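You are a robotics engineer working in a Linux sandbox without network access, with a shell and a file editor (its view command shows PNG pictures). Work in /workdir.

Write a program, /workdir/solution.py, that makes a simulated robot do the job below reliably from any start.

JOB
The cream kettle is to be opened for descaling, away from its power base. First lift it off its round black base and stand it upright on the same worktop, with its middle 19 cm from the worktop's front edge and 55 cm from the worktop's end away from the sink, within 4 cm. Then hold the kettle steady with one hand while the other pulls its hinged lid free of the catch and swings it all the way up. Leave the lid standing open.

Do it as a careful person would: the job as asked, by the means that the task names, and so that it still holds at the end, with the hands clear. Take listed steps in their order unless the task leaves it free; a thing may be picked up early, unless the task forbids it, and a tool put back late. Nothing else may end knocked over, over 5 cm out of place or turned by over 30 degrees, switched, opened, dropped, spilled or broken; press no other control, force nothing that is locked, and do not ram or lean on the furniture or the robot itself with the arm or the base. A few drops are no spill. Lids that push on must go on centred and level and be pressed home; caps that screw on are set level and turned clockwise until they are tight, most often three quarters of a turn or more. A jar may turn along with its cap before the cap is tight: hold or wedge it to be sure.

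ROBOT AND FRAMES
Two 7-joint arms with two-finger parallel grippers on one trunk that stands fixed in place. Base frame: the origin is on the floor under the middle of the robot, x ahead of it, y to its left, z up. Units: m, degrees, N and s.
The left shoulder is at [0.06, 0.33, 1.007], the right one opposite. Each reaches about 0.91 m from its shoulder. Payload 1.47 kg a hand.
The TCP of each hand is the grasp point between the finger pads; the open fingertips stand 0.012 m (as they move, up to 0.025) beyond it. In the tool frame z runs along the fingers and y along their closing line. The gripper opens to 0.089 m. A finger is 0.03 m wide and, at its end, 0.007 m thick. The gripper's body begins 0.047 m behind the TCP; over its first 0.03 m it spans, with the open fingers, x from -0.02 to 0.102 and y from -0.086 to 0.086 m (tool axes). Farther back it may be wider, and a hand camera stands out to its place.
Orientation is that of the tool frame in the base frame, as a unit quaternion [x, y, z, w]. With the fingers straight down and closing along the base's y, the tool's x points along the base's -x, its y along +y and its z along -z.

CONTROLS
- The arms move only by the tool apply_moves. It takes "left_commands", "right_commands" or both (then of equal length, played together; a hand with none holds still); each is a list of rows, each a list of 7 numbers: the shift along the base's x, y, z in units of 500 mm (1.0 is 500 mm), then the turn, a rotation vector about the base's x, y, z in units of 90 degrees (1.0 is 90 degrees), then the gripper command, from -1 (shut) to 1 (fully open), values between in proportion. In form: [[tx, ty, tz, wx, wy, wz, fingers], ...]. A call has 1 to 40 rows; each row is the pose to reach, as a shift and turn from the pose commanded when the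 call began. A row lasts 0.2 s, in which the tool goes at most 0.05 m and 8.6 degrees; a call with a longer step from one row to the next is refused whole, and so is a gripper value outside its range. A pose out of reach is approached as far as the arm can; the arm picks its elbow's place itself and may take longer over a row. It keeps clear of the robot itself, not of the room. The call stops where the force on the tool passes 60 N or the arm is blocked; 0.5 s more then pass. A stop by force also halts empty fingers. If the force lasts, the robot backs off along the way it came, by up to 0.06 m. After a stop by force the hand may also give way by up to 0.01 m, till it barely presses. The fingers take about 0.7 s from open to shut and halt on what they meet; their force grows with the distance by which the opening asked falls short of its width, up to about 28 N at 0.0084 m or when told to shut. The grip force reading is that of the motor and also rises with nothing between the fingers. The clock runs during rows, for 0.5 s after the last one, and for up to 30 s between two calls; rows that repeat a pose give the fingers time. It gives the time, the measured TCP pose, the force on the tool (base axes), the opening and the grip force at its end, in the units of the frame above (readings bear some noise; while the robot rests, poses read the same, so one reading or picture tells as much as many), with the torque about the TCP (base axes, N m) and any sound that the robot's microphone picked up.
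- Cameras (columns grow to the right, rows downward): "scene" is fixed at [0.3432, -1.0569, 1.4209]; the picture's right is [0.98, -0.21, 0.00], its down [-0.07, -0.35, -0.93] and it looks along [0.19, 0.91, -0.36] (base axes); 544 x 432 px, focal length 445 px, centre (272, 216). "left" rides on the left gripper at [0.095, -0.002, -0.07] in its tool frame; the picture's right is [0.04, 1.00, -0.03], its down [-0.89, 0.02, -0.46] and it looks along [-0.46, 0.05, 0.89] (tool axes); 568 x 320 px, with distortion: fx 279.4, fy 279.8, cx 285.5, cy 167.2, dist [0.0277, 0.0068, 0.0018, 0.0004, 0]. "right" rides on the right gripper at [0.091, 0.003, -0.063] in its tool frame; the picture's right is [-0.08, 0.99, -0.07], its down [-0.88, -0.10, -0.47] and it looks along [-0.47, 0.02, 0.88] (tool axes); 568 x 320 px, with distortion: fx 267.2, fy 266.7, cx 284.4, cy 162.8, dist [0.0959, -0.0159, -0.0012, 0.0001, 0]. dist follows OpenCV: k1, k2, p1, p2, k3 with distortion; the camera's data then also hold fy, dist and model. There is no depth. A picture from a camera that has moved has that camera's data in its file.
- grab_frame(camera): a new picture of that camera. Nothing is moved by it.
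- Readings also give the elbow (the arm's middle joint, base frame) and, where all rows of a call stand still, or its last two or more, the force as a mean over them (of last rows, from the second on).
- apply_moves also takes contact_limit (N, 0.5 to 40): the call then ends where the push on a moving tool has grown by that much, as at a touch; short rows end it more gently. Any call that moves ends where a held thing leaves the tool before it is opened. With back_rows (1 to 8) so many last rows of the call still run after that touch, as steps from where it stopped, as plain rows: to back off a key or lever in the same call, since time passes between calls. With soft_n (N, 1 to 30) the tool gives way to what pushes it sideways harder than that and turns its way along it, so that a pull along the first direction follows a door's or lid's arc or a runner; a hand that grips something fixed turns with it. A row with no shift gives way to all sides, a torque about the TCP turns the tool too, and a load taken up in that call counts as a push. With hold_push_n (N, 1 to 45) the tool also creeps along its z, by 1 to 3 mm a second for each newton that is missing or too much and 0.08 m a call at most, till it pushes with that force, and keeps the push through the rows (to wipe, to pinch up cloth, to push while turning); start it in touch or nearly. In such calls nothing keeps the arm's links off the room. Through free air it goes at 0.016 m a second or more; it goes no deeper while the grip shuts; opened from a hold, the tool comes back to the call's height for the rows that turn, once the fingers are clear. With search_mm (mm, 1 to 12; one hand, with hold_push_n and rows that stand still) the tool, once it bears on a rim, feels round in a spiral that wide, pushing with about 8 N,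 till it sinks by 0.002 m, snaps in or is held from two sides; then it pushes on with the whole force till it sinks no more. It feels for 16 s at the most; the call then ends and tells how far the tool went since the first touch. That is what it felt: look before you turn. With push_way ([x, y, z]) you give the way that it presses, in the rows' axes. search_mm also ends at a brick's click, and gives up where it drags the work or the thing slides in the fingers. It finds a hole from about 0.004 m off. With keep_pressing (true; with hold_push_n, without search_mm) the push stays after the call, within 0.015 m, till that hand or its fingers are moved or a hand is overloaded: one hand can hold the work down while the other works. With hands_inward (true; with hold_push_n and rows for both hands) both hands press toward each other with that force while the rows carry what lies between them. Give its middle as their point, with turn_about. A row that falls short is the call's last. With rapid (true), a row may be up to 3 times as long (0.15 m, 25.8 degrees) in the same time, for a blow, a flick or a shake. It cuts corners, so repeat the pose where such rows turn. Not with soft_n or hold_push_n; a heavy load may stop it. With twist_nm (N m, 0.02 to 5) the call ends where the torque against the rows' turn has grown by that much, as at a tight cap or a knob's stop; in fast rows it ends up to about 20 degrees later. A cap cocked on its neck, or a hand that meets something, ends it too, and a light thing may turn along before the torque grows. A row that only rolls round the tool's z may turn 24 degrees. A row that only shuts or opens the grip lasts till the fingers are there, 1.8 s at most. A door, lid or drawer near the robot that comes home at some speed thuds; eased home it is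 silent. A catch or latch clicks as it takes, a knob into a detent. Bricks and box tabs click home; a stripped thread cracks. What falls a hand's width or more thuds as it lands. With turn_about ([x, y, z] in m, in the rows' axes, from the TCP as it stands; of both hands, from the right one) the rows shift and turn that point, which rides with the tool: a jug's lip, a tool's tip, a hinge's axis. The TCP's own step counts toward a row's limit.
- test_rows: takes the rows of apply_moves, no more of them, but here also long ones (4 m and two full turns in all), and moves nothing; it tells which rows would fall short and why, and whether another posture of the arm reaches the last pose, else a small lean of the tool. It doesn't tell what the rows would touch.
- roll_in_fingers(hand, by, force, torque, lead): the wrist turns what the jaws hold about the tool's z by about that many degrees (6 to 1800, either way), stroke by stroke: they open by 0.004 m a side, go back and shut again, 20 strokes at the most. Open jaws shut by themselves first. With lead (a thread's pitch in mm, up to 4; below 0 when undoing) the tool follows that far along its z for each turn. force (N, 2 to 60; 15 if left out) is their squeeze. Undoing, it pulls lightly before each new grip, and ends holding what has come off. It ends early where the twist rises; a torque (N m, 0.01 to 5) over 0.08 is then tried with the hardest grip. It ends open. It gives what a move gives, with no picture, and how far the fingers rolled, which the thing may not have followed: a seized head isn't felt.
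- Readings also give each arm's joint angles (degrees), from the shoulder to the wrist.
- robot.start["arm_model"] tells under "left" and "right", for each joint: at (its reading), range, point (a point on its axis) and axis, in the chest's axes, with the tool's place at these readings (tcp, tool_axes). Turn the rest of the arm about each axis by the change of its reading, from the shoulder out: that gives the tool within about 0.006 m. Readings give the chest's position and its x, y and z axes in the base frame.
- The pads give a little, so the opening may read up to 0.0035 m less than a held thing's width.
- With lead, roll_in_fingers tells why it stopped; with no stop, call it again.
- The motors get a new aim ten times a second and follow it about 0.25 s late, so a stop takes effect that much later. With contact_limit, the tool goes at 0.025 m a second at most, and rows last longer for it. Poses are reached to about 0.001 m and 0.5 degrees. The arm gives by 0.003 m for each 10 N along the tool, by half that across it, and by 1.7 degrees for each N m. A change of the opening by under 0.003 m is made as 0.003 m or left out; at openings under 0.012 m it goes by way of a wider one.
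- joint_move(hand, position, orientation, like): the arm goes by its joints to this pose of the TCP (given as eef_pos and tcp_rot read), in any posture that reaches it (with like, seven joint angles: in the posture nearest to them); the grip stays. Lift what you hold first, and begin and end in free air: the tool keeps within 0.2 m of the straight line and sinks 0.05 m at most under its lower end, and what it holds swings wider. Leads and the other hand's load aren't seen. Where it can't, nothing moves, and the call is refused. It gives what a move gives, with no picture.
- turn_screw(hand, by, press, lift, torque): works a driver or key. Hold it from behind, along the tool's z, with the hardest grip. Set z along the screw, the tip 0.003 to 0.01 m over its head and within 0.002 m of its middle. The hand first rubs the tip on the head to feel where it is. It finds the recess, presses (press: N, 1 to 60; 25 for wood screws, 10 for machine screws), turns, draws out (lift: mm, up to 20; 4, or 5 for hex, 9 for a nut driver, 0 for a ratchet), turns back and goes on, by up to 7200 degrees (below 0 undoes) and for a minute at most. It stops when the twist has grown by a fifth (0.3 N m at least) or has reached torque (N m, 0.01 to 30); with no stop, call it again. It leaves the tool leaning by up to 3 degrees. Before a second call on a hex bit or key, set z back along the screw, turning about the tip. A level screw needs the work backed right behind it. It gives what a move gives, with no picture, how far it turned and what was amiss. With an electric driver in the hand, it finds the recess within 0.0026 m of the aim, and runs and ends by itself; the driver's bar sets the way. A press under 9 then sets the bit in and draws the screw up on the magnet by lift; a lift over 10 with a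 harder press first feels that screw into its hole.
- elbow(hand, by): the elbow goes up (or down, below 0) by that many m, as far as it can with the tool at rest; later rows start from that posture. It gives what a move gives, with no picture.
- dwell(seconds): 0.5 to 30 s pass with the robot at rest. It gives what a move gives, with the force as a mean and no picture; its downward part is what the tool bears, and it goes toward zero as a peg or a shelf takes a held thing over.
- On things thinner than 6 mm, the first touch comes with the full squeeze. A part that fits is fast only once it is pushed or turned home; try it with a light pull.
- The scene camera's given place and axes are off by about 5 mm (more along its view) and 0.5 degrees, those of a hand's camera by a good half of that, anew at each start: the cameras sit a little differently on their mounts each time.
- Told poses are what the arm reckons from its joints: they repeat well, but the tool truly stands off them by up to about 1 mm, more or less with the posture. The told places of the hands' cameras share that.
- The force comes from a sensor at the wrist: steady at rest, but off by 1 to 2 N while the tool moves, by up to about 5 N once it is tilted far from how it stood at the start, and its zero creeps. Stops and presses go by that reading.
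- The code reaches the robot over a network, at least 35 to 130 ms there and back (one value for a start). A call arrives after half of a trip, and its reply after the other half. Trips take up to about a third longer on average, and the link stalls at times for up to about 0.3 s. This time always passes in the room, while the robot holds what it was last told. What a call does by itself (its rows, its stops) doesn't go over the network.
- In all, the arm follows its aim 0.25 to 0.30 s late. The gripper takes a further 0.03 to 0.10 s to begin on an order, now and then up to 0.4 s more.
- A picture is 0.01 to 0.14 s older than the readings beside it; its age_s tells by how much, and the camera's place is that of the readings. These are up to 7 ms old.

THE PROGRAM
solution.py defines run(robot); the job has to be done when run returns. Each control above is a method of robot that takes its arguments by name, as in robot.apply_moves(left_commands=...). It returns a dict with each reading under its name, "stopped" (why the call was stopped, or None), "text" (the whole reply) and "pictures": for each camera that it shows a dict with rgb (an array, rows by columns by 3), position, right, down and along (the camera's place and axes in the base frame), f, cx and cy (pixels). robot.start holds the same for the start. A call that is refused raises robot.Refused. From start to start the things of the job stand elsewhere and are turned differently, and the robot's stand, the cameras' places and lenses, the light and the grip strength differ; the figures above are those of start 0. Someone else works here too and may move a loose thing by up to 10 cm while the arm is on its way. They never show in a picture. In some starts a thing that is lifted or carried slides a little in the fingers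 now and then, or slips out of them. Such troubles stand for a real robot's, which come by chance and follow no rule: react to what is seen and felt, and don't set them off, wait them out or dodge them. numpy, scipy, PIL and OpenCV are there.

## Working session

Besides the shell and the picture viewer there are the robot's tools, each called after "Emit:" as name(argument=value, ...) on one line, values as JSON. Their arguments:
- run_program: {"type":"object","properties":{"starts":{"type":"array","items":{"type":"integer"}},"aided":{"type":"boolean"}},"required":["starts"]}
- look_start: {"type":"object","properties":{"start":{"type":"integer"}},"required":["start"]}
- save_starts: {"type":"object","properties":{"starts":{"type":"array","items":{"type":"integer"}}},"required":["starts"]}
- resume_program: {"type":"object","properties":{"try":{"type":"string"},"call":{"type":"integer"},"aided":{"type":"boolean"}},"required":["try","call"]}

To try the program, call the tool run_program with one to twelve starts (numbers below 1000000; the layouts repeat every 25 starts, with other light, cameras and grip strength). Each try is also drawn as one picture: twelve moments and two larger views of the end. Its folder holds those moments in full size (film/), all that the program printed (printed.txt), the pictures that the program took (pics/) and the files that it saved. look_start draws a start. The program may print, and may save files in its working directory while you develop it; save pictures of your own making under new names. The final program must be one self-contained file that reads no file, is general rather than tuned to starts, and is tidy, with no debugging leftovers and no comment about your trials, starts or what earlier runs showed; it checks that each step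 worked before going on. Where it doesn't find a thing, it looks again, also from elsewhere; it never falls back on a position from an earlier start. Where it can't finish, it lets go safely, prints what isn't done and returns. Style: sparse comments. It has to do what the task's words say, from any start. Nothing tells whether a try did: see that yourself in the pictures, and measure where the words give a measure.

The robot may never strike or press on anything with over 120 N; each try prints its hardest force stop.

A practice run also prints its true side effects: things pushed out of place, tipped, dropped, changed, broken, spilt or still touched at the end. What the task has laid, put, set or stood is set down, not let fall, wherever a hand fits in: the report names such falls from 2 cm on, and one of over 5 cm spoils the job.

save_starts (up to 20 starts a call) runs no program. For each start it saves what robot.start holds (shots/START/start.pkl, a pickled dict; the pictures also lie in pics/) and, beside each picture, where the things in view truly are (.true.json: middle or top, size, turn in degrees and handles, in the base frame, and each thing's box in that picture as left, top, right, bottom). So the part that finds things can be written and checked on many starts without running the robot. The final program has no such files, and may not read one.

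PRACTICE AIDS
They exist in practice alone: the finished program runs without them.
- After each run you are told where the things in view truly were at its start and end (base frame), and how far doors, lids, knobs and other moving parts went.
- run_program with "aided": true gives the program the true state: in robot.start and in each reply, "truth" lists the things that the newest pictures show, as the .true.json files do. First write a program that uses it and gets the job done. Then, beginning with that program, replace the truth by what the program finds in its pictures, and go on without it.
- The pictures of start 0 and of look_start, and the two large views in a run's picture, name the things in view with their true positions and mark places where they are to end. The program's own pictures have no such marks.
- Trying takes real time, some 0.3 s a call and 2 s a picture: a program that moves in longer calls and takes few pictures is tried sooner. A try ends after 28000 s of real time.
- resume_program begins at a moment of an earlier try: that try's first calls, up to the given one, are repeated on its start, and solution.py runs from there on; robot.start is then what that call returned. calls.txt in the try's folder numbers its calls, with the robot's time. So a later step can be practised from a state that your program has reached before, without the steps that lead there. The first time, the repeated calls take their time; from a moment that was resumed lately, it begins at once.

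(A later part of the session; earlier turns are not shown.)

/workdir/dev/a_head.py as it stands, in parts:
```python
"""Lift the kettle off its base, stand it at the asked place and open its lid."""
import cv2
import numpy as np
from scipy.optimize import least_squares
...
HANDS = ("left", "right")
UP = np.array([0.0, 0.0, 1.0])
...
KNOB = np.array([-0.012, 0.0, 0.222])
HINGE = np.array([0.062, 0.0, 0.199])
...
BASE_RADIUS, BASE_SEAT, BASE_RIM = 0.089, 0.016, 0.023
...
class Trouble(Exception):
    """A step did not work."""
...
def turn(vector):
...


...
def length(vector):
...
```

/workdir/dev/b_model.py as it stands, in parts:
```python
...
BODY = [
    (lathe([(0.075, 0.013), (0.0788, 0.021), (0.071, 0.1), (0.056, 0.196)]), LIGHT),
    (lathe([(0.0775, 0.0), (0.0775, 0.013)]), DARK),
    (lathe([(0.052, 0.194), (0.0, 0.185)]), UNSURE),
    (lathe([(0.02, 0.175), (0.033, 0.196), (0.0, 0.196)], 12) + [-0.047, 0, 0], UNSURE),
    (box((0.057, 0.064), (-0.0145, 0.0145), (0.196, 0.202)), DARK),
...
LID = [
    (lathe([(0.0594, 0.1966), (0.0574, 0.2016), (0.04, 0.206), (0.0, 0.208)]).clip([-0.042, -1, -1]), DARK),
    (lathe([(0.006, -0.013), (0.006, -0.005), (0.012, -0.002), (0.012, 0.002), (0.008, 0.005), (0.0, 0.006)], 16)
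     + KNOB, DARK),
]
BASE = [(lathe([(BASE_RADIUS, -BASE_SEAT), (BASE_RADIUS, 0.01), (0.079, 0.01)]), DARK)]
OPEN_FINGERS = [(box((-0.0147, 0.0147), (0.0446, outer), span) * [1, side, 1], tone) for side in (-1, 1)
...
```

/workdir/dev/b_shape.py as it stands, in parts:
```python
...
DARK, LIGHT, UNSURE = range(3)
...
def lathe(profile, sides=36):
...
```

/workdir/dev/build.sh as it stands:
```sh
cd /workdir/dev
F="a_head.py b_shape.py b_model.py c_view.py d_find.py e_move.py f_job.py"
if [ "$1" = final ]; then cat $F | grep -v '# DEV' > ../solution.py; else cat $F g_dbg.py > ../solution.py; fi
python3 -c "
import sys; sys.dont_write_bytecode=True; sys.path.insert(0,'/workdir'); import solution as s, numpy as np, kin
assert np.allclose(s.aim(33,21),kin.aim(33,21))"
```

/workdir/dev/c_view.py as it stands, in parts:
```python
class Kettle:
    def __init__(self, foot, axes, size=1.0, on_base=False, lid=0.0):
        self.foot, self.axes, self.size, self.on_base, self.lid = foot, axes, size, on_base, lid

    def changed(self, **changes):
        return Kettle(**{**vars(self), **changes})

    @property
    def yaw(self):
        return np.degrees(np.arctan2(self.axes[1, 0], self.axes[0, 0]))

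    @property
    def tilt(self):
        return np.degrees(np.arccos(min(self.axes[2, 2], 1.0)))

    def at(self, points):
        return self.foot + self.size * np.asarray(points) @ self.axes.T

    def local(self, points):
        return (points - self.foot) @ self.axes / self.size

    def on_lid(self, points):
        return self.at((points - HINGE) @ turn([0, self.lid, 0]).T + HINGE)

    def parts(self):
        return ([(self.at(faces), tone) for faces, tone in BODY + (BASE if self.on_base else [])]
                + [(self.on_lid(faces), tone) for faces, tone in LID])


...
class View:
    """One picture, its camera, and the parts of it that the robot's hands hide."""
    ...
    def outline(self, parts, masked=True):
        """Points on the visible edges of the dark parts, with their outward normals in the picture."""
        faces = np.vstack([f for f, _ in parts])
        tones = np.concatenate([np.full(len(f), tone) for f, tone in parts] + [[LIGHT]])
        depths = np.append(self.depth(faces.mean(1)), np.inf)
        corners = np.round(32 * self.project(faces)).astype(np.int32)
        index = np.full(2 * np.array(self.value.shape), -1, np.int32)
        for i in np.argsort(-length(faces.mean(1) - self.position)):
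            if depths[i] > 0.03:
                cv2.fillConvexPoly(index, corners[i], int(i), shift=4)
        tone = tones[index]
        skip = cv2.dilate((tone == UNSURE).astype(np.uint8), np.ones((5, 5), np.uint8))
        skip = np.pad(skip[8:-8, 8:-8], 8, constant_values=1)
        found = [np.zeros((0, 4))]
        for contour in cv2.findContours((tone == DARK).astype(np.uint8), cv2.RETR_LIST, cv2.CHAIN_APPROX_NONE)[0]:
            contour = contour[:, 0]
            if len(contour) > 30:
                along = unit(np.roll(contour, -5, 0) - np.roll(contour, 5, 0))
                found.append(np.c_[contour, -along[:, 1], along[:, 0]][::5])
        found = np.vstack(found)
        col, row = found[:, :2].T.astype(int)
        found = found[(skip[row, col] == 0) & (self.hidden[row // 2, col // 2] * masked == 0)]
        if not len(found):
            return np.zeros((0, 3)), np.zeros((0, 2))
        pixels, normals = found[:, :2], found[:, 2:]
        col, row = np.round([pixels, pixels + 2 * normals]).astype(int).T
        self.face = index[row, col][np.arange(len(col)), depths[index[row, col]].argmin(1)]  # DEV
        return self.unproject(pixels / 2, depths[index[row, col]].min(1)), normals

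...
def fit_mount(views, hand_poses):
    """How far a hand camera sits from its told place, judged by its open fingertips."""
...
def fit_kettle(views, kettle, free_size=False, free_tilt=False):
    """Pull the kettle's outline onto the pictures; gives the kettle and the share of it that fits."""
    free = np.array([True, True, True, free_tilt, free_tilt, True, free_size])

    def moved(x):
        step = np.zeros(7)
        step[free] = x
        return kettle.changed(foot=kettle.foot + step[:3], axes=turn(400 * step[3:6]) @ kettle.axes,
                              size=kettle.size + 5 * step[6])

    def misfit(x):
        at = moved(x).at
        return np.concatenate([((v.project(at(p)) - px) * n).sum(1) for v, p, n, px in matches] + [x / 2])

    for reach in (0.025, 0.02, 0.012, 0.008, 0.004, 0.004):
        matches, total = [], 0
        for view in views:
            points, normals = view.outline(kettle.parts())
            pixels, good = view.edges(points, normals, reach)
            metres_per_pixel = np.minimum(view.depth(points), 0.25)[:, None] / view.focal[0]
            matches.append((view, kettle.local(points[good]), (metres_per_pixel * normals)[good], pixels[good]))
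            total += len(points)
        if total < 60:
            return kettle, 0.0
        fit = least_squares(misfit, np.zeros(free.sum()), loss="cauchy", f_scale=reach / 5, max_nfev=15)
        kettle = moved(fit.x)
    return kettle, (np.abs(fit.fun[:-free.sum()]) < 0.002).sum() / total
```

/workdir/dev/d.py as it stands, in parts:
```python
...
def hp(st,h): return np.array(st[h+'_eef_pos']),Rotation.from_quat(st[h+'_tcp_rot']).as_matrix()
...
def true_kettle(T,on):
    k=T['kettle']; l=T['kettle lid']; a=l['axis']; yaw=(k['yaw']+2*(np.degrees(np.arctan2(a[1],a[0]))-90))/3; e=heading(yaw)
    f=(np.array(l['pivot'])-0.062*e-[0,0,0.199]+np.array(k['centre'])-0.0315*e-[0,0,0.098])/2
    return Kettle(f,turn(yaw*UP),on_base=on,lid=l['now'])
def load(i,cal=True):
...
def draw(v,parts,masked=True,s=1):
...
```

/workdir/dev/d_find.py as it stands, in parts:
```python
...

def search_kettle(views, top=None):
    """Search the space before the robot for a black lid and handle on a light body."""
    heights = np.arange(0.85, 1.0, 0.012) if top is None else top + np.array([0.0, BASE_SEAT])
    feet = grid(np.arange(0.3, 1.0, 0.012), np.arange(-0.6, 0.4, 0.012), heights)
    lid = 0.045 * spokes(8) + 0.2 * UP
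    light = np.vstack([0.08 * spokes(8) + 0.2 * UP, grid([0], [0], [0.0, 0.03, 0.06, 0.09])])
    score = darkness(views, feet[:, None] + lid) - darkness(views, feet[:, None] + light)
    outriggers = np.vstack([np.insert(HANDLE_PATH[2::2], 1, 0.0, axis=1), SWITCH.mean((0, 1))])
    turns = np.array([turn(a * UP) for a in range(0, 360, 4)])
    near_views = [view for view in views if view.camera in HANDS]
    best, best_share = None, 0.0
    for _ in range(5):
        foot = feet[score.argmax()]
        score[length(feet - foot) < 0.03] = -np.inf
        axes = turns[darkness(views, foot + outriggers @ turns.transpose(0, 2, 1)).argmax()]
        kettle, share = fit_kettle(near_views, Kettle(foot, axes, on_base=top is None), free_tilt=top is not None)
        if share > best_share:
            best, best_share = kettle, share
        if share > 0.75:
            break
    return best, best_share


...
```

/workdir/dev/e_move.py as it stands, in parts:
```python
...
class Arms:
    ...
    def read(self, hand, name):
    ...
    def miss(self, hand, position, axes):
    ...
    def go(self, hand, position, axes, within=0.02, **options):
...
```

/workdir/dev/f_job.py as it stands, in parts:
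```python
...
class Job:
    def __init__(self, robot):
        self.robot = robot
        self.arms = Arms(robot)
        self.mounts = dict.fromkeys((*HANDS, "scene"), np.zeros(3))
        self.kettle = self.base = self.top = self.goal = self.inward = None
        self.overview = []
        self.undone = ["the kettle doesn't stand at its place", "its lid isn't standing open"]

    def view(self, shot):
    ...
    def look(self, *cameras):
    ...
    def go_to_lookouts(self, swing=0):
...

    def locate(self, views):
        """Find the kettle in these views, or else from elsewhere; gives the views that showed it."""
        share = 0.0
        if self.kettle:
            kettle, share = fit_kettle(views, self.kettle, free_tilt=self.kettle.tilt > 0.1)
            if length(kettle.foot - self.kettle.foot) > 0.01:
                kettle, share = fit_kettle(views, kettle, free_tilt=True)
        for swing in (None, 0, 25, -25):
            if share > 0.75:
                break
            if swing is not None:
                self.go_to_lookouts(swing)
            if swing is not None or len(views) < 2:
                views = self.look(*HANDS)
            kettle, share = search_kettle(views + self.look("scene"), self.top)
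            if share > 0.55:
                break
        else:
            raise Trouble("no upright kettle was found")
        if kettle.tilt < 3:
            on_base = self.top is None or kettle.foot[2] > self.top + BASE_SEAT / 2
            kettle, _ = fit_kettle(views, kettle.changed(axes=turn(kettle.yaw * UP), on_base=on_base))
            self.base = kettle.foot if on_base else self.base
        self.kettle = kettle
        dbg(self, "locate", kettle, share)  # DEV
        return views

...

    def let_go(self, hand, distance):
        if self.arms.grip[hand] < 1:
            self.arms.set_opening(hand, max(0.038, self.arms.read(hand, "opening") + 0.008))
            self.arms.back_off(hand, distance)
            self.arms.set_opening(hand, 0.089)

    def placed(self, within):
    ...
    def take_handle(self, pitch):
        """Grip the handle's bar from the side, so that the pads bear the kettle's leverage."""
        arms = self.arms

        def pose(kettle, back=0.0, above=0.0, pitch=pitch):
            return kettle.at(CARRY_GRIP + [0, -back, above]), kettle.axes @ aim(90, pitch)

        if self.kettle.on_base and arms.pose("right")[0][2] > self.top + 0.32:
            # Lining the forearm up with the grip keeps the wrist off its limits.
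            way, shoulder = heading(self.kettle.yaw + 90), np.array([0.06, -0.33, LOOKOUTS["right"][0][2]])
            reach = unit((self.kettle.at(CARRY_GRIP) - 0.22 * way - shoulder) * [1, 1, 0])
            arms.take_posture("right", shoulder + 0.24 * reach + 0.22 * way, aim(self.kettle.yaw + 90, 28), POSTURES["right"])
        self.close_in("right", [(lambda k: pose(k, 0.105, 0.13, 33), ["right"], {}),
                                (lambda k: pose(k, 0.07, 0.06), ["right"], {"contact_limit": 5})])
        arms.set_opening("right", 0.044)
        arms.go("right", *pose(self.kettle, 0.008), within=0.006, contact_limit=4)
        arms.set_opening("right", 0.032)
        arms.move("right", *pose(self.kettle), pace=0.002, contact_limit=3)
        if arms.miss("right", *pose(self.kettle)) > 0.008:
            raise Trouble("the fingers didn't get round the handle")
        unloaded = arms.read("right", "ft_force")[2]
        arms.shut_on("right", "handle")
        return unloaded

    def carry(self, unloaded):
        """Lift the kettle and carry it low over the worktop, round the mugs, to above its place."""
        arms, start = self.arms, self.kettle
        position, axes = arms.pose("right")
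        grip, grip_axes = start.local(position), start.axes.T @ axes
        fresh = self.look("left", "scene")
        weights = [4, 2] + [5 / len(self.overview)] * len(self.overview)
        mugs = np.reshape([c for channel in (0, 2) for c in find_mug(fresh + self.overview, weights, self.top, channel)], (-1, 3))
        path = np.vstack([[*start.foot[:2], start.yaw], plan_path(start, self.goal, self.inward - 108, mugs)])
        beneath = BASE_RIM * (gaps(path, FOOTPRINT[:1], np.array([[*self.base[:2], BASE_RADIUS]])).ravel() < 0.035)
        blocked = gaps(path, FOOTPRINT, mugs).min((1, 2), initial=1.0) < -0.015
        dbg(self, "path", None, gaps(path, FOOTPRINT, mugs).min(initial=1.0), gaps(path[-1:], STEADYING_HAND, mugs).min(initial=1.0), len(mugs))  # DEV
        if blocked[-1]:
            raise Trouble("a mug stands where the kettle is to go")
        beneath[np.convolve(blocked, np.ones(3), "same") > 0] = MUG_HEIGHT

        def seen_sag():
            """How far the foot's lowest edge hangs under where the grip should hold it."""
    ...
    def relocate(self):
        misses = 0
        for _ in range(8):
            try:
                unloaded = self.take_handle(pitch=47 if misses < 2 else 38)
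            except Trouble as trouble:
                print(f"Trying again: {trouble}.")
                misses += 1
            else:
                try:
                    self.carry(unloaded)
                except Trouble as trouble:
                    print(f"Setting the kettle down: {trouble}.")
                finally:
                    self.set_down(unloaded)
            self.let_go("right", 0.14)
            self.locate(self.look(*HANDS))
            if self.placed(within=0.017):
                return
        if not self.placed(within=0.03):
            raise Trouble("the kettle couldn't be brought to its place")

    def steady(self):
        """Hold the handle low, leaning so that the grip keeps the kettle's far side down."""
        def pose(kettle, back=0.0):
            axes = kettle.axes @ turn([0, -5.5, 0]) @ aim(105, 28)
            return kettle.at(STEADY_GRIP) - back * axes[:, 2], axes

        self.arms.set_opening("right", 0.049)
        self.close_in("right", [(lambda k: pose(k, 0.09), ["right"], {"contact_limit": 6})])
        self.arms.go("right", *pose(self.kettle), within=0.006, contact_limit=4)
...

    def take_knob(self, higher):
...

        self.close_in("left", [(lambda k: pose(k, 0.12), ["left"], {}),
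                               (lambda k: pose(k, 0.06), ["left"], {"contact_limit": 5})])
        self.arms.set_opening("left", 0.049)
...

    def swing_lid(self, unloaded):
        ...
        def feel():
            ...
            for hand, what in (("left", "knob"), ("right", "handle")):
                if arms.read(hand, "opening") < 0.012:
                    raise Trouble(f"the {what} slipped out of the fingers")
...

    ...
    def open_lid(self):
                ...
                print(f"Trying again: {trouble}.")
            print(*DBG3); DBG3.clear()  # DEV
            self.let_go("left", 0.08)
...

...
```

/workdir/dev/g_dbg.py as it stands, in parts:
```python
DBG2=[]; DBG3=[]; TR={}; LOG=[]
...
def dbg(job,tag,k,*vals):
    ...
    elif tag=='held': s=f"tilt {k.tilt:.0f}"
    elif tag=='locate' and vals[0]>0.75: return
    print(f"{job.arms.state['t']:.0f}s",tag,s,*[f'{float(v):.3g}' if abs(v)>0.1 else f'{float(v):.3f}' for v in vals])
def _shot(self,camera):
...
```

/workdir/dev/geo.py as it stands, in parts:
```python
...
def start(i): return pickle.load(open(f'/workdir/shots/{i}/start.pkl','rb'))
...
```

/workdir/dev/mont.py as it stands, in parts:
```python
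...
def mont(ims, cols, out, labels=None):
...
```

```bash
cd /workdir/dev && cat > r.py <<'E'
FILES=['a_head.py','b_shape.py','b_model.py','c_view.py','d_find.py']; exec(open('/workdir/dev/d.py').read()); DBG2=[]
def loadrun(name):
    st,L=pickle.load(open(f'/workdir/runs/{name}/log.pkl','rb')); H={h:(*hp(st,h),st[h+'_opening']) for h in HANDS}
    s0=[(n,p,H) for n,p in st['pictures'].items()]; E={'scene':np.zeros(3)}
    for h in HANDS:
        own=[s for s in s0+[l[0] for l in L[:3]] if s[0]==h]; E[h]=fit_mount([View(*s,np.zeros(3)) for s in own],[s[2][h][:2] for s in own])
    return [View(*l[0],E[l[0][0]]) for l in L]+[View(*s,E[s[0]]) for s in s0],[l[1] for l in L],np.array([l[2] for l in L])
E
cat > e5.py <<'E'
exec(open('r.py').read()); ims=[]
for name,ts in (('017_start34',(94,101)),('017_start36',(159,163))):
    V,T,t=loadrun(name)
    for j in np.where((t>ts[0])&(t<ts[1]))[0]:
        if V[j].camera=='scene': continue
        k=true_kettle(T[j],False); print(name,t[j],V[j].camera,fit_kettle([V[j]],k)[1]); ims.append(draw(V[j],k.parts()))
mont(ims,3,'a.png')
E
python3 e5.py; awk '$1>38 && $1<50' ../runs/017_start36/moves.txt | cut -c1-125;  awk '$1>60 && $1<96' ../runs/017_start36/moves.txt | cut -c1-110
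```

```text
017_start34 94.8 left 0.6515151515151515
017_start34 94.8 left 0.6564102564102564
017_start34 94.8 right 0.782312925170068
017_start36 161.1 left 0.6412556053811659
017_start36 161.1 right 0.9970238095238095
38.4 right [0.7896, -0.2577, 1.0789] [0.0, 0.0, -10.4] [-1.05, -0.39, 0.02] 0.0253 20.8 [9.2, 23.3, -5.8, 86.6, 21.1, 29.3, -
40.2 right [0.7852, -0.2287, 1.0798] [-0.3, 0.1, -10.1] [-1.06, -0.34, 0.02] 0.0248 21.5 [13.7, 22.8, -7.7, 87.6, 16.9, 27.8,
42.0 right [0.7814, -0.2014, 1.0797] [0.1, -0.2, -10.7] [-1.08, -0.28, 0.02] 0.0248 21.2 [18.5, 22.8, -10.2, 88.1, 12.3, 26.5
43.9 right [0.7779, -0.1777, 1.084] [-0.2, 1.0, -5.6] [-0.44, -0.21, 0.02] 0.0323 5.7 [21.5, 23.0, -11.5, 87.5, 10.2, 26.8, -
45.3 right [0.7774, -0.1734, 1.083] [0.0, 0.3, -9.8] [-0.95, -0.18, -0.01] 0.0291 20.8 [23.9, 23.5, -13.7, 86.6, 6.5, 28.0, -
47.5 right [0.7776, -0.1732, 1.1] [0.1, 0.2, -10.5] [-1.03, -0.18, -0.02] 0.0291 20.9 [24.0, 23.2, -13.9, 84.3, 5.7, 30.7, -3
48.3 right [0.7771, -0.1725, 1.1017] [0.1, 0.2, -10.7] [-1.05, -0.2, 0.0] 0.0291 20.8 [23.4, 22.7, -13.2, 85.3, 7.0, 29.2, -4
60.7 right [0.6618, -0.0361, 1.0774] [-0.1, -0.2, -9.9] [-1.05, 0.14, 0.0] 0.0291 20.4 [58.0, 15.8, -30.2, 97.
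63.5 right [0.6324, -0.0159, 1.0786] [-0.1, 0.2, -10.2] [-1.04, 0.14, -0.02] 0.0291 20.7 [62.8, 14.3, -30.3, 9
65.7 right [0.6047, 0.0022, 1.0781] [-0.1, -0.1, -10.1] [-1.0, 0.25, 0.01] 0.0291 20.3 [66.5, 13.2, -29.5, 97.
68.0 right [0.5749, 0.0226, 1.0771] [-0.1, 0.2, -10.2] [-1.02, 0.23, -0.02] 0.0291 20.7 [75.2, 14.0, -34.2, 96
70.0 right [0.5405, 0.0293, 1.0782] [-0.3, 0.6, -10.3] [-1.05, 0.32, -0.03] 0.0291 20.6 [79.1, 11.2, -33.0, 98
72.0 right [0.5163, 0.0112, 1.0777] [-0.4, 0.3, -10.1] [-0.98, 0.35, 0.0] 0.0291 20.8 [81.0, 5.2, -32.3, 104.8
73.1 right [0.5171, 0.0111, 1.0736] [-0.2, 0.2, -10.1] [-0.98, 0.36, 0.0] 0.0291 21.0 [80.9, 5.4, -32.2, 105.2
74.1 right [0.517, 0.0108, 1.0696] [-0.2, 0.3, -10.0] [-0.99, 0.36, -0.02] 0.0291 20.9 [80.8, 5.5, -32.2, 105.
75.1 right [0.5169, 0.0113, 1.0677] [-0.8, -0.2, -8.0] [-0.81, 0.2, 0.01] 0.0288 21.2 [80.8, 5.3, -32.2, 106.3
76.1 right [0.5166, 0.011, 1.064] [-0.5, 0.4, -8.4] [-0.79, 0.2, 0.01] 0.0275 20.4 [80.7, 5.3, -32.1, 106.8, -
77.1 right [0.517, 0.0118, 1.0616] [-0.5, 0.2, -7.7] [-0.74, 0.21, 0.0] 0.0272 21.4 [80.6, 5.6, -32.1, 106.9, 
78.2 right [0.5172, 0.0119, 1.0581] [-0.9, 0.4, -7.1] [-0.73, 0.17, 0.04] 0.0259 20.9 [80.5, 5.7, -32.1, 107.4
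79.2 right [0.5166, 0.0117, 1.0562] [-0.9, 0.3, -6.8] [-0.69, 0.18, 0.06] 0.0256 21.1 [80.5, 5.6, -32.1, 107.7
80.2 right [0.5169, 0.0119, 1.0545] [-1.2, 0.0, -6.2] [-0.66, 0.11, 0.05] 0.0253 20.1 [80.4, 5.7, -32.1, 107.9
81.2 right [0.5169, 0.0122, 1.0519] [-1.3, 0.1, -6.0] [-0.65, 0.05, 0.07] 0.0248 20.2 [80.4, 5.8, -32.0, 108.2
82.3 right [0.5165, 0.0118, 1.05] [-1.2, 0.7, -4.3] [-0.65, 0.05, 0.08] 0.0243 20.6 [80.4, 5.7, -32.0, 108.6, 
83.1 right [0.5164, 0.0114, 1.0493] [-2.2, 0.0, -2.7] [-0.64, 0.03, 0.09] 0.0243 20.8 [80.3, 5.7, -32.0, 108.7
83.9 right [0.5166, 0.0123, 1.0482] [-2.4, 0.3, -2.6] [-0.63, 0.03, 0.09] 0.024 20.3 [80.3, 5.9, -32.0, 108.8,
84.7 right [0.5162, 0.012, 1.0478] [-2.3, 0.2, -2.0] [-0.59, -0.07, 0.11] 0.024 20.6 [80.4, 5.7, -32.0, 109.0,
88.0 right [0.515, 0.0107, 1.0467] [-0.2, 0.3, 0.2] [-0.03, -0.01, -0.01] 0.0376 0.0 [80.2, 5.9, -31.8, 108.7,
94.2 right [0.4262, 0.0436, 1.1453] [-0.2, 0.2, -0.1] [-0.02, -0.05, 0.0] 0.0376 0.1 [86.3, -0.3, -23.2, 98.8,
95.8 right [0.4264, 0.0434, 1.1452] [-0.3, 0.2, -0.1] [-0.02, -0.05, 0.0] 0.0888 0.1 [86.2, -0.3, -23.2, 98.8,
```

View /workdir/dev/a.png

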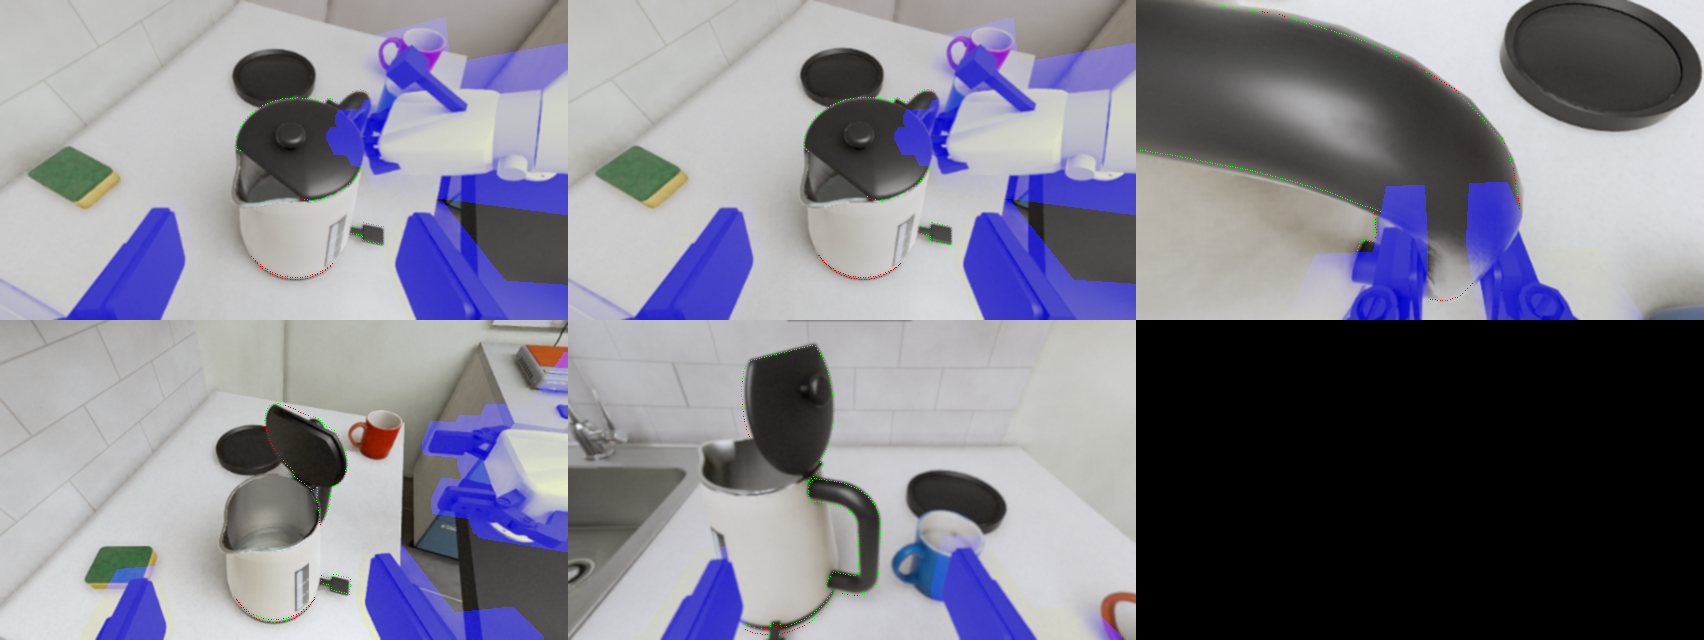

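```bash
cd /workdir/dev && python3 - <<'E'
def sub(f,*pairs):
    s=open(f).read()
    for a,b in zip(pairs[::2],pairs[1::2]):
        assert s.count(a)==1,(f,a,s.count(a)); s=s.replace(a,b)
    open(f,'w').write(s)
open('sub.py','w').write('''def sub(f,*pairs):
    s=open(f).read()
    for a,b in zip(pairs[::2],pairs[1::2]):
        assert s.count(a)==1,(f,a,s.count(a)); s=s.replace(a,b)
    open(f,'w').write(s)
def between(f,a,b,new):
    s=open(f).read(); i=s.index(a); j=s.index(b,i); open(f,'w').write(s[:i]+new+s[j:])
''')
from sub import *
between('c_view.py','class Kettle:','    @property','''@dataclass
class Kettle:
    foot: np.ndarray
    axes: np.ndarray
    size: float = 1.0
    lid: float = 0.0
    on_base: bool = True
    seat: np.ndarray = None  # where the foot stood when it was last on the base

''')
sub('a_head.py','import cv2\n','from dataclasses import dataclass, replace\n\nimport cv2\n')
between('c_view.py','    def parts(self):','\n\n# ---','''    def parts(self):
        parts = [(self.at(faces), tone) for faces, tone in BODY] + [(self.on_lid(faces), DARK) for faces in LID]
        return parts + [(self.at(BASE), DARK) if self.on_base else (self.seat + self.size * BASE, UNSURE)]
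''')
sub('b_model.py','''    (lathe([(0.0594, 0.1966), (0.0574, 0.2016), (0.04, 0.206), (0.0, 0.208)]).clip([-0.042, -1, -1]), DARK),
    (lathe([(0.006, -0.013), (0.006, -0.005), (0.012, -0.002), (0.012, 0.002), (0.008, 0.005), (0.0, 0.006)], 16)
     + KNOB, DARK),''','''    lathe([(0.0594, 0.1966), (0.0574, 0.2016), (0.04, 0.206), (0.0, 0.208)]).clip([-0.042, -1, -1]),
    lathe([(0.006, -0.013), (0.006, -0.005), (0.012, -0.002), (0.012, 0.002), (0.008, 0.005), (0, 0.006)], 16) + KNOB,''',
'BASE = [(lathe([(BASE_RADIUS, -BASE_SEAT), (BASE_RADIUS, 0.01), (0.079, 0.01)]), DARK)]','BASE = lathe([(BASE_RADIUS, -BASE_SEAT), (BASE_RADIUS, 0.01), (0.079, 0.01), (0.07, -0.002), (0.0, -0.002)])')
sub('c_view.py','''        if not len(found):
            return np.zeros((0, 3)), np.zeros((0, 2))''','''        col, row = np.round(found[:, :2] - 7 * found[:, 2:]).astype(int).T
        found = found[tone[row, col] == DARK]  # thinner slivers blur away
        if not len(found):
            return np.zeros((0, 3)), np.zeros((0, 2))''',"< 0.002).sum()","< 0.0025).sum()")
sub('d_find.py','def search_kettle(views, top=None):','def search_kettle(views, like, top):','fit_kettle(near_views, Kettle(foot, axes, on_base=top is None), free_tilt=top is not None)','fit_kettle(near_views, guess, free_tilt=top is not None)',
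'        kettle, share = fit_kettle(near','        guess = replace(like, foot=foot, axes=axes) if like else Kettle(foot, axes)\n        kettle, share = fit_kettle(near')
between('f_job.py','    def locate(self, views):','    def let_go','''    def recognise(self, views):
        """The kettle near where it was, or else anywhere in these views, and how well it fits."""
        kettle, share = self.kettle, 0.0
        if kettle:
            kettle, share = fit_kettle(views, kettle, free_tilt=kettle.tilt > 0.1)
            if share < 0.75 or length(kettle.foot - self.kettle.foot) > 0.01:
                kettle, share = fit_kettle(views, kettle, free_tilt=True)
        if share < 0.75:
            others = self.look(*(c for c in (*HANDS, "scene") if c not in [view.camera for view in views]))
            return max((kettle, share), search_kettle(views + others, self.kettle, self.top), key=lambda fit: fit[1])
        return kettle, share

    def locate(self, views):
        """Find the kettle in these views or, with the hands free, from elsewhere."""
        kettle, share = self.recognise(views)
        for swing in (0, 25, -25):
            if share < 0.55 and min(self.arms.grip.values()) > -1:
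                self.go_to_lookouts(swing)
                views = self.look(*HANDS)
                kettle, share = self.recognise(views)
        if share < 0.55:
            raise Trouble("no upright kettle was found")
        if kettle.tilt < 3:
            on_base = self.top is None or kettle.foot[2] > self.top + 0.6 * BASE_SEAT
            kettle, _ = fit_kettle(views, replace(kettle, axes=turn(kettle.yaw * UP), on_base=on_base))
            kettle.seat = kettle.foot if on_base else kettle.seat
        self.kettle = kettle
        dbg(self, "locate", kettle, share)  # DEV
        return views

    def close_in(self, hand, *stations):
        """Go by the stations toward the kettle, and begin anew whenever it is seen to have moved."""
        for _ in range(4):
            for station in stations:
                position, axes = station(self.kettle)
                near = min(position[2], self.arms.pose(hand)[0][2]) < self.kettle.on_lid(KNOB)[2] + 0.035
                self.arms.go(hand, position, axes, **({"contact_limit": 5} if near else {}))
                self.locate(self.look(hand))
                if self.arms.miss(hand, *station(self.kettle)) > 0.012:
                    break
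            else:
                return
        raise Trouble("the kettle keeps moving")

''')
sub('f_job.py','self.kettle = self.base = self.top','self.kettle = self.top','*self.base[:2]','*start.seat[:2]',
'''        self.close_in("right", [(lambda k: pose(k, 0.105, 0.13, 33), ["right"], {}),
                                (lambda k: pose(k, 0.07, 0.06), ["right"], {"contact_limit": 5})])''','''        self.close_in("right", lambda k: pose(k, 0.105, 0.13, 33), lambda k: pose(k, 0.07, 0.06))
        if self.kettle.on_base:
            self.top = self.kettle.foot[2] - BASE_SEAT''',
'''        self.close_in("right", [(lambda k: pose(k, 0.09), ["right"], {"contact_limit": 6})])''','''        self.close_in("right", lambda k: pose(k, 0.09))
        if not self.placed(within=0.02):
            raise Trouble("the kettle has left its place")''',
'''        self.close_in("left", [(lambda k: pose(k, 0.12), ["left"], {}),
                               (lambda k: pose(k, 0.06), ["left"], {"contact_limit": 5})])''','''        self.close_in("left", lambda k: pose(k, 0.12), lambda k: pose(k, 0.06))''',
'if arms.read(hand, "opening") < 0.012:','if not 0.012 < arms.read(hand, "opening") < 0.036:',
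'''        if not self.placed(within=0.03):
            raise Trouble("the kettle couldn't be brought to its place")''','''        raise Trouble("the kettle couldn't be brought to its place")''')
import re
for f in ('c_view.py','d_find.py','f_job.py'):
    s=open(f).read(); s=re.sub(r'(\w+)\.changed\(',r'replace(\1, ',s); open(f,'w').write(s)
sub('d.py',"on_base=on,lid=l['now'])","on_base=on,lid=l['now'],seat=np.array(T.get('kettle base',{'centre':[2,0,0]})['centre'])+0.0045*UP)")
sub('g_dbg.py',"    s=''\n","    s=''\n    if tag=='locate' and vals[0]>0.8 and ('kettle lid' not in TR or length(k.at(HINGE)-TR['kettle lid']['pivot'])<0.004): return\n","    elif tag=='locate' and vals[0]>0.75: return\n","")
sub('f_job.py','print(*DBG3); DBG3.clear()','print(len(DBG3), max(DBG3, key=lambda d: d[1], default=0), *DBG3[-2:]); DBG3.clear()')
E
python3 e5.py && bash build.sh
```

```text
017_start34 94.8 left 0.9823008849557522
017_start34 94.8 left 0.9734513274336283
017_start34 94.8 right 0.7934782608695652
017_start36 161.1 left 0.948905109489051
017_start36 161.1 right 0.9969879518072289
```

Emit:
run_program(starts=[50,51,52,55,56,62])

```text
start 50: the program ran to its end; ended at 149 s after 90 calls; force stops 0; side effects: none; picture: runs/018_start50/film.png
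truly, at the start (base frame, m): kettle middle [0.686, -0.264, 1.02], turned -73.0 degrees; right worktop top [0.644, -0.116, 0.906], turned -93.0 degrees; kettle lid middle [0.679, -0.237, 1.121], turned to -0.0 degrees (shut 0.0, open 82.0); mug middle [0.511, -0.197, 0.953], turned 134.0 degrees
truly, at the end (base frame, m): kettle middle [0.524, 0.051, 1.004], turned -109.0 degrees; right worktop top [0.644, -0.116, 0.906], turned -93.0 degrees; kettle lid middle [0.517, 0.031, 1.162], turned to 82.0 degrees (shut 0.0, open 82.0); kettle switch middle [0.425, 0.06, 0.928], turned to 0.0 degrees (shut 0.0, open 14.0); mug middle [0.511, -0.197, 0.953], turned 134.0 degrees; mug middle [0.529, -0.324, 0.953], turned 19.0 degrees; kettle base middle [0.678, -0.234, 0.917], turned -74.0 degrees
truly, parts that move: kettle lid turns from 0 (shut) to 82 (open) degrees: -0 at the start, -0 to 82 on the way, 82 at the end; kettle switch turns from 0 (shut) to 14 (open) degrees: 0 at the start, 0 to 0 on the way, 0 at the end
9s goal  0.532 0.064 0.905 -3 0.813 0.384 0.611 0.383
30s path  -0.001 0.075 4
33s held tilt 1 0.862 12.6 0.025 0.001 -0.001 -0.000
17 (81, 55, 0) (80, 33, 1) (81, 55, 0)
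149s lid  83 82
Done: the kettle stands at its place with its lid open.

start 51: the program ran to its end; ended at 146 s after 89 calls; force stops 0; side effects: none; picture: runs/018_start51/film.png
truly, at the start (base frame, m): kettle middle [0.693, -0.181, 1.029], turned -95.0 degrees; right worktop top [0.636, -0.048, 0.915], turned -89.0 degrees; kettle lid middle [0.696, -0.153, 1.13], turned to -0.0 degrees (shut 0.0, open 82.0); mug middle [0.382, -0.149, 0.962], turned 93.0 degrees; mug middle [0.472, -0.293, 0.962], turned 28.0 degrees
truly, at the end (base frame, m): kettle middle [0.508, 0.102, 1.013], turned -107.0 degrees; right worktop top [0.636, -0.048, 0.915], turned -89.0 degrees; kettle lid middle [0.502, 0.081, 1.171], turned to 81.9 degrees (shut 0.0, open 82.0); kettle switch middle [0.409, 0.108, 0.937], turned to 0.0 degrees (shut 0.0, open 14.0); mug middle [0.382, -0.149, 0.962], turned 93.0 degrees; mug middle [0.472, -0.293, 0.962], turned 28.0 degrees; top drawer middle [0.574, -0.106, 0.792], slid to 0.0 (shut 0.0, open 0.475)
truly, parts that move: kettle lid turns from 0 (shut) to 82 (open) degrees: -0 at the start, -0 to 82 on the way, 81.9 at the end; kettle switch turns from 0 (shut) to 14 (open) degrees: 0 at the start, 0 to 0 on the way, 0 at the end; top drawer slides from 0 (shut) to 475 (open) mm: 0 at the start, 0 to 0 on the way, 0 at the end; second drawer slides from 0 (shut) to 475 (open) mm: 0 at the start, 0 to 0 on the way, 0 at the end
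9s goal  0.508 0.122 0.916 1.5 0.599 0.369 0.603 0.389
31s path  0.082 0.085 5
36s held tilt 1 1 12.7 0.025 -0.002 0.001 -0.003
17 (0, 47, 1) (83, 28, 0) (84, 41, 1)
145s lid  82 82
Done: the kettle stands at its place with its lid open.

start 52: the program ran to its end; ended at 142 s after 86 calls; force stops 0; side effects: none; picture: runs/018_start52/film.png
truly, at the start (base frame, m): kettle middle [0.686, -0.254, 1.017], turned -92.0 degrees; right worktop top [0.639, -0.127, 0.904], turned -93.0 degrees; kettle lid middle [0.688, -0.226, 1.118], turned to -0.0 degrees (shut 0.0, open 82.0); mug middle [0.463, -0.182, 0.951], turned 72.0 degrees
truly, at the end (base frame, m): kettle middle [0.521, 0.032, 1.001], turned -110.0 degrees; right worktop top [0.639, -0.127, 0.904], turned -93.0 degrees; kettle lid middle [0.514, 0.012, 1.16], turned to 82.0 degrees (shut 0.0, open 82.0); kettle switch middle [0.422, 0.042, 0.925], turned to 0.0 degrees (shut 0.0, open 14.0); mug middle [0.463, -0.182, 0.951], turned 72.0 degrees; mug middle [0.504, -0.319, 0.951], turned 73.0 degrees; kettle base middle [0.692, -0.224, 0.915], turned -87.0 degrees
truly, parts that move: kettle lid turns from 0 (shut) to 82 (open) degrees: -0 at the start, -0 to 82 on the way, 82 at the end; tap spout turns from 0 (shut) to 60 (open) degrees: 0 at the start, 0 to 0 on the way, 0 at the end; kettle switch turns from 0 (shut) to 14 (open) degrees: 0 at the start, 0 to 0 on the way, 0 at the end
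9s goal  0.527 0.049 0.904 -2.5 0.772 0.333 0.62 0.323
29s path  0.034 0.036 4
34s held tilt 1 0.939 11.8 0.025 -0.001 -0.000 -0.001
17 (83, 54, 1) (83, 33, 3) (83, 54, 1)
142s lid  82 82
Done: the kettle stands at its place with its lid open.

start 55: the program ran to its end; ended at 370 s after 245 calls; force stops 0; side effects: none; picture: runs/018_start55/film.png
truly, at the start (base frame, m): kettle middle [0.658, -0.278, 1.028], turned -103.0 degrees; right worktop top [0.614, -0.127, 0.914], turned -95.0 degrees; kettle lid middle [0.664, -0.251, 1.128], turned to -0.0 degrees (shut 0.0, open 82.0); mug middle [0.392, -0.28, 0.961], turned 117.0 degrees
truly, at the end (base frame, m): kettle middle [0.498, 0.058, 1.012], turned -110.0 degrees; right worktop top [0.614, -0.127, 0.914], turned -95.0 degrees; kettle lid middle [0.509, 0.084, 1.112], turned to -0.0 degrees (shut 0.0, open 82.0); kettle switch middle [0.4, 0.07, 0.936], turned to 0.0 degrees (shut 0.0, open 14.0); mug middle [0.392, -0.28, 0.961], turned 117.0 degrees
truly, parts that move: kettle lid turns from 0 (shut) to 82 (open) degrees: -0 at the start, -0 to 0.2 on the way, -0 at the end; tap spout turns from 0 (shut) to 60 (open) degrees: 0 at the start, 0 to 0 on the way, 0 at the end; kettle switch turns from 0 (shut) to 14 (open) degrees: 0 at the start, 0 to 0 on the way, 0 at the end
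9s goal  0.504 0.056 0.913 -4.5 0.665 0.279 0.419 0.338
28s path  0.089 0.141 6
32s held tilt 1 0.948 11.7 0.025 -0.000 0.001 -0.000
118.7 STOP [-1.1, -0.1, -11.3] row 2 (left hand): the arm was blocked; the commanded pose 
Trying again: the catch doesn't give.
16 (7, 165, 15) (8, 158, 16) (8, 158, 17)
137s lid  0.000 0.000
177.0 STOP [-0.2, 0.0, -11.2] row 2 (left hand): the arm was blocked; the commanded pose 
Trying again: the catch doesn't give.
16 (7, 166, 15) (9, 153, 16) (9, 152, 16)
196s lid  0.000 0.000
234.9 STOP [-0.6, 0.1, -11.1] row 2 (left hand): the arm was blocked; the commanded pose 
Trying again: the catch doesn't give.
16 (7, 161, 15) (9, 157, 17) (9, 148, 17)
254s lid  0.000 0.000
292.8 STOP [-0.9, 0.2, -12.0] row 2 (left hand): the arm was blocked; the commanded pose 
Trying again: the catch doesn't give.
16 (6, 159, 14) (9, 150, 16) (9, 155, 16)
312s lid  0.000 0.000
350.9 STOP [-0.7, 0.2, -11.7] row 2 (left hand): the arm was blocked; the commanded pose 
Trying again: the catch doesn't give.
16 (7, 163, 15) (9, 151, 15) (9, 152, 16)
370s lid  1 0.000
Not done: its lid isn't standing open (the lid wouldn't stay open).

start 56: the program ran to its end; ended at 141 s after 87 calls; force stops 0; side effects: none; picture: runs/018_start56/film.png
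truly, at the start (base frame, m): kettle middle [0.72, -0.248, 1.015], turned -119.0 degrees; right worktop top [0.684, -0.089, 0.901], turned -96.0 degrees; kettle lid middle [0.733, -0.224, 1.116], turned to -0.0 degrees (shut 0.0, open 82.0); mug middle [0.445, -0.372, 0.948], turned 7.0 degrees
truly, at the end (base frame, m): kettle middle [0.58, 0.075, 0.999], turned -108.0 degrees; right worktop top [0.684, -0.089, 0.901], turned -96.0 degrees; kettle lid middle [0.573, 0.054, 1.157], turned to 81.9 degrees (shut 0.0, open 82.0); kettle switch middle [0.48, 0.083, 0.923], turned to 0.0 degrees (shut 0.0, open 14.0); mug middle [0.532, -0.234, 0.948], turned 89.0 degrees; mug middle [0.445, -0.372, 0.948], turned 7.0 degrees
truly, parts that move: kettle lid turns from 0 (shut) to 82 (open) degrees: -0 at the start, -0 to 82 on the way, 81.9 at the end; kettle switch turns from 0 (shut) to 14 (open) degrees: 0 at the start, 0 to 0 on the way, 0 at the end
9s goal  0.581 0.095 0.9 -6 0.687 0.297 0.611 0.326
30s path  0.036 0.133 4
34s held tilt 1 0.939 11.8 0.025 0.002 0.000 -0.000
17 (82, 43, 2) (81, 28, 1) (82, 43, 2)
141s lid  81 82
Done: the kettle stands at its place with its lid open.

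start 62: the program ran to its end; ended at 142 s after 86 calls; force stops 0; side effects: none; picture: runs/018_start62/film.png
truly, at the start (base frame, m): kettle middle [0.695, -0.157, 1.028], turned -69.0 degrees; right worktop top [0.619, -0.025, 0.914], turned -85.0 degrees; kettle lid middle [0.685, -0.131, 1.129], turned to -0.0 degrees (shut 0.0, open 82.0); mug middle [0.425, -0.186, 0.962], turned 61.0 degrees
truly, at the end (base frame, m): kettle middle [0.478, 0.12, 1.012], turned -102.0 degrees; right worktop top [0.619, -0.025, 0.914], turned -85.0 degrees; kettle lid middle [0.474, 0.098, 1.171], turned to 82.0 degrees (shut 0.0, open 82.0); kettle switch middle [0.379, 0.117, 0.936], turned to 0.0 degrees (shut 0.0, open 14.0); mug middle [0.425, -0.186, 0.962], turned 61.0 degrees
truly, parts that move: kettle lid turns from 0 (shut) to 82 (open) degrees: -0 at the start, -0 to 82 on the way, 82 at the end; tap spout turns from 0 (shut) to 60 (open) degrees: 0 at the start, 0 to 0 on the way, 0 at the end; kettle switch turns from 0 (shut) to 14 (open) degrees: 0 at the start, 0 to 0 on the way, 0 at the end; second drawer slides from 0 (shut) to 475 (open) mm: 0 at the start, 0 to 0 on the way, 0 at the end
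9s goal  0.483 0.138 0.915 5 0.779 0.357 0.537 0.418
29s path  0.056 0.125 4
34s held tilt 1 0.951 9 0.025 -0.001 0.001 -0.000
16 (0, 109, 6) (82, 27, 2) (83, 36, 2)
142s lid  82 82
Done: the kettle stands at its place with its lid open.
```

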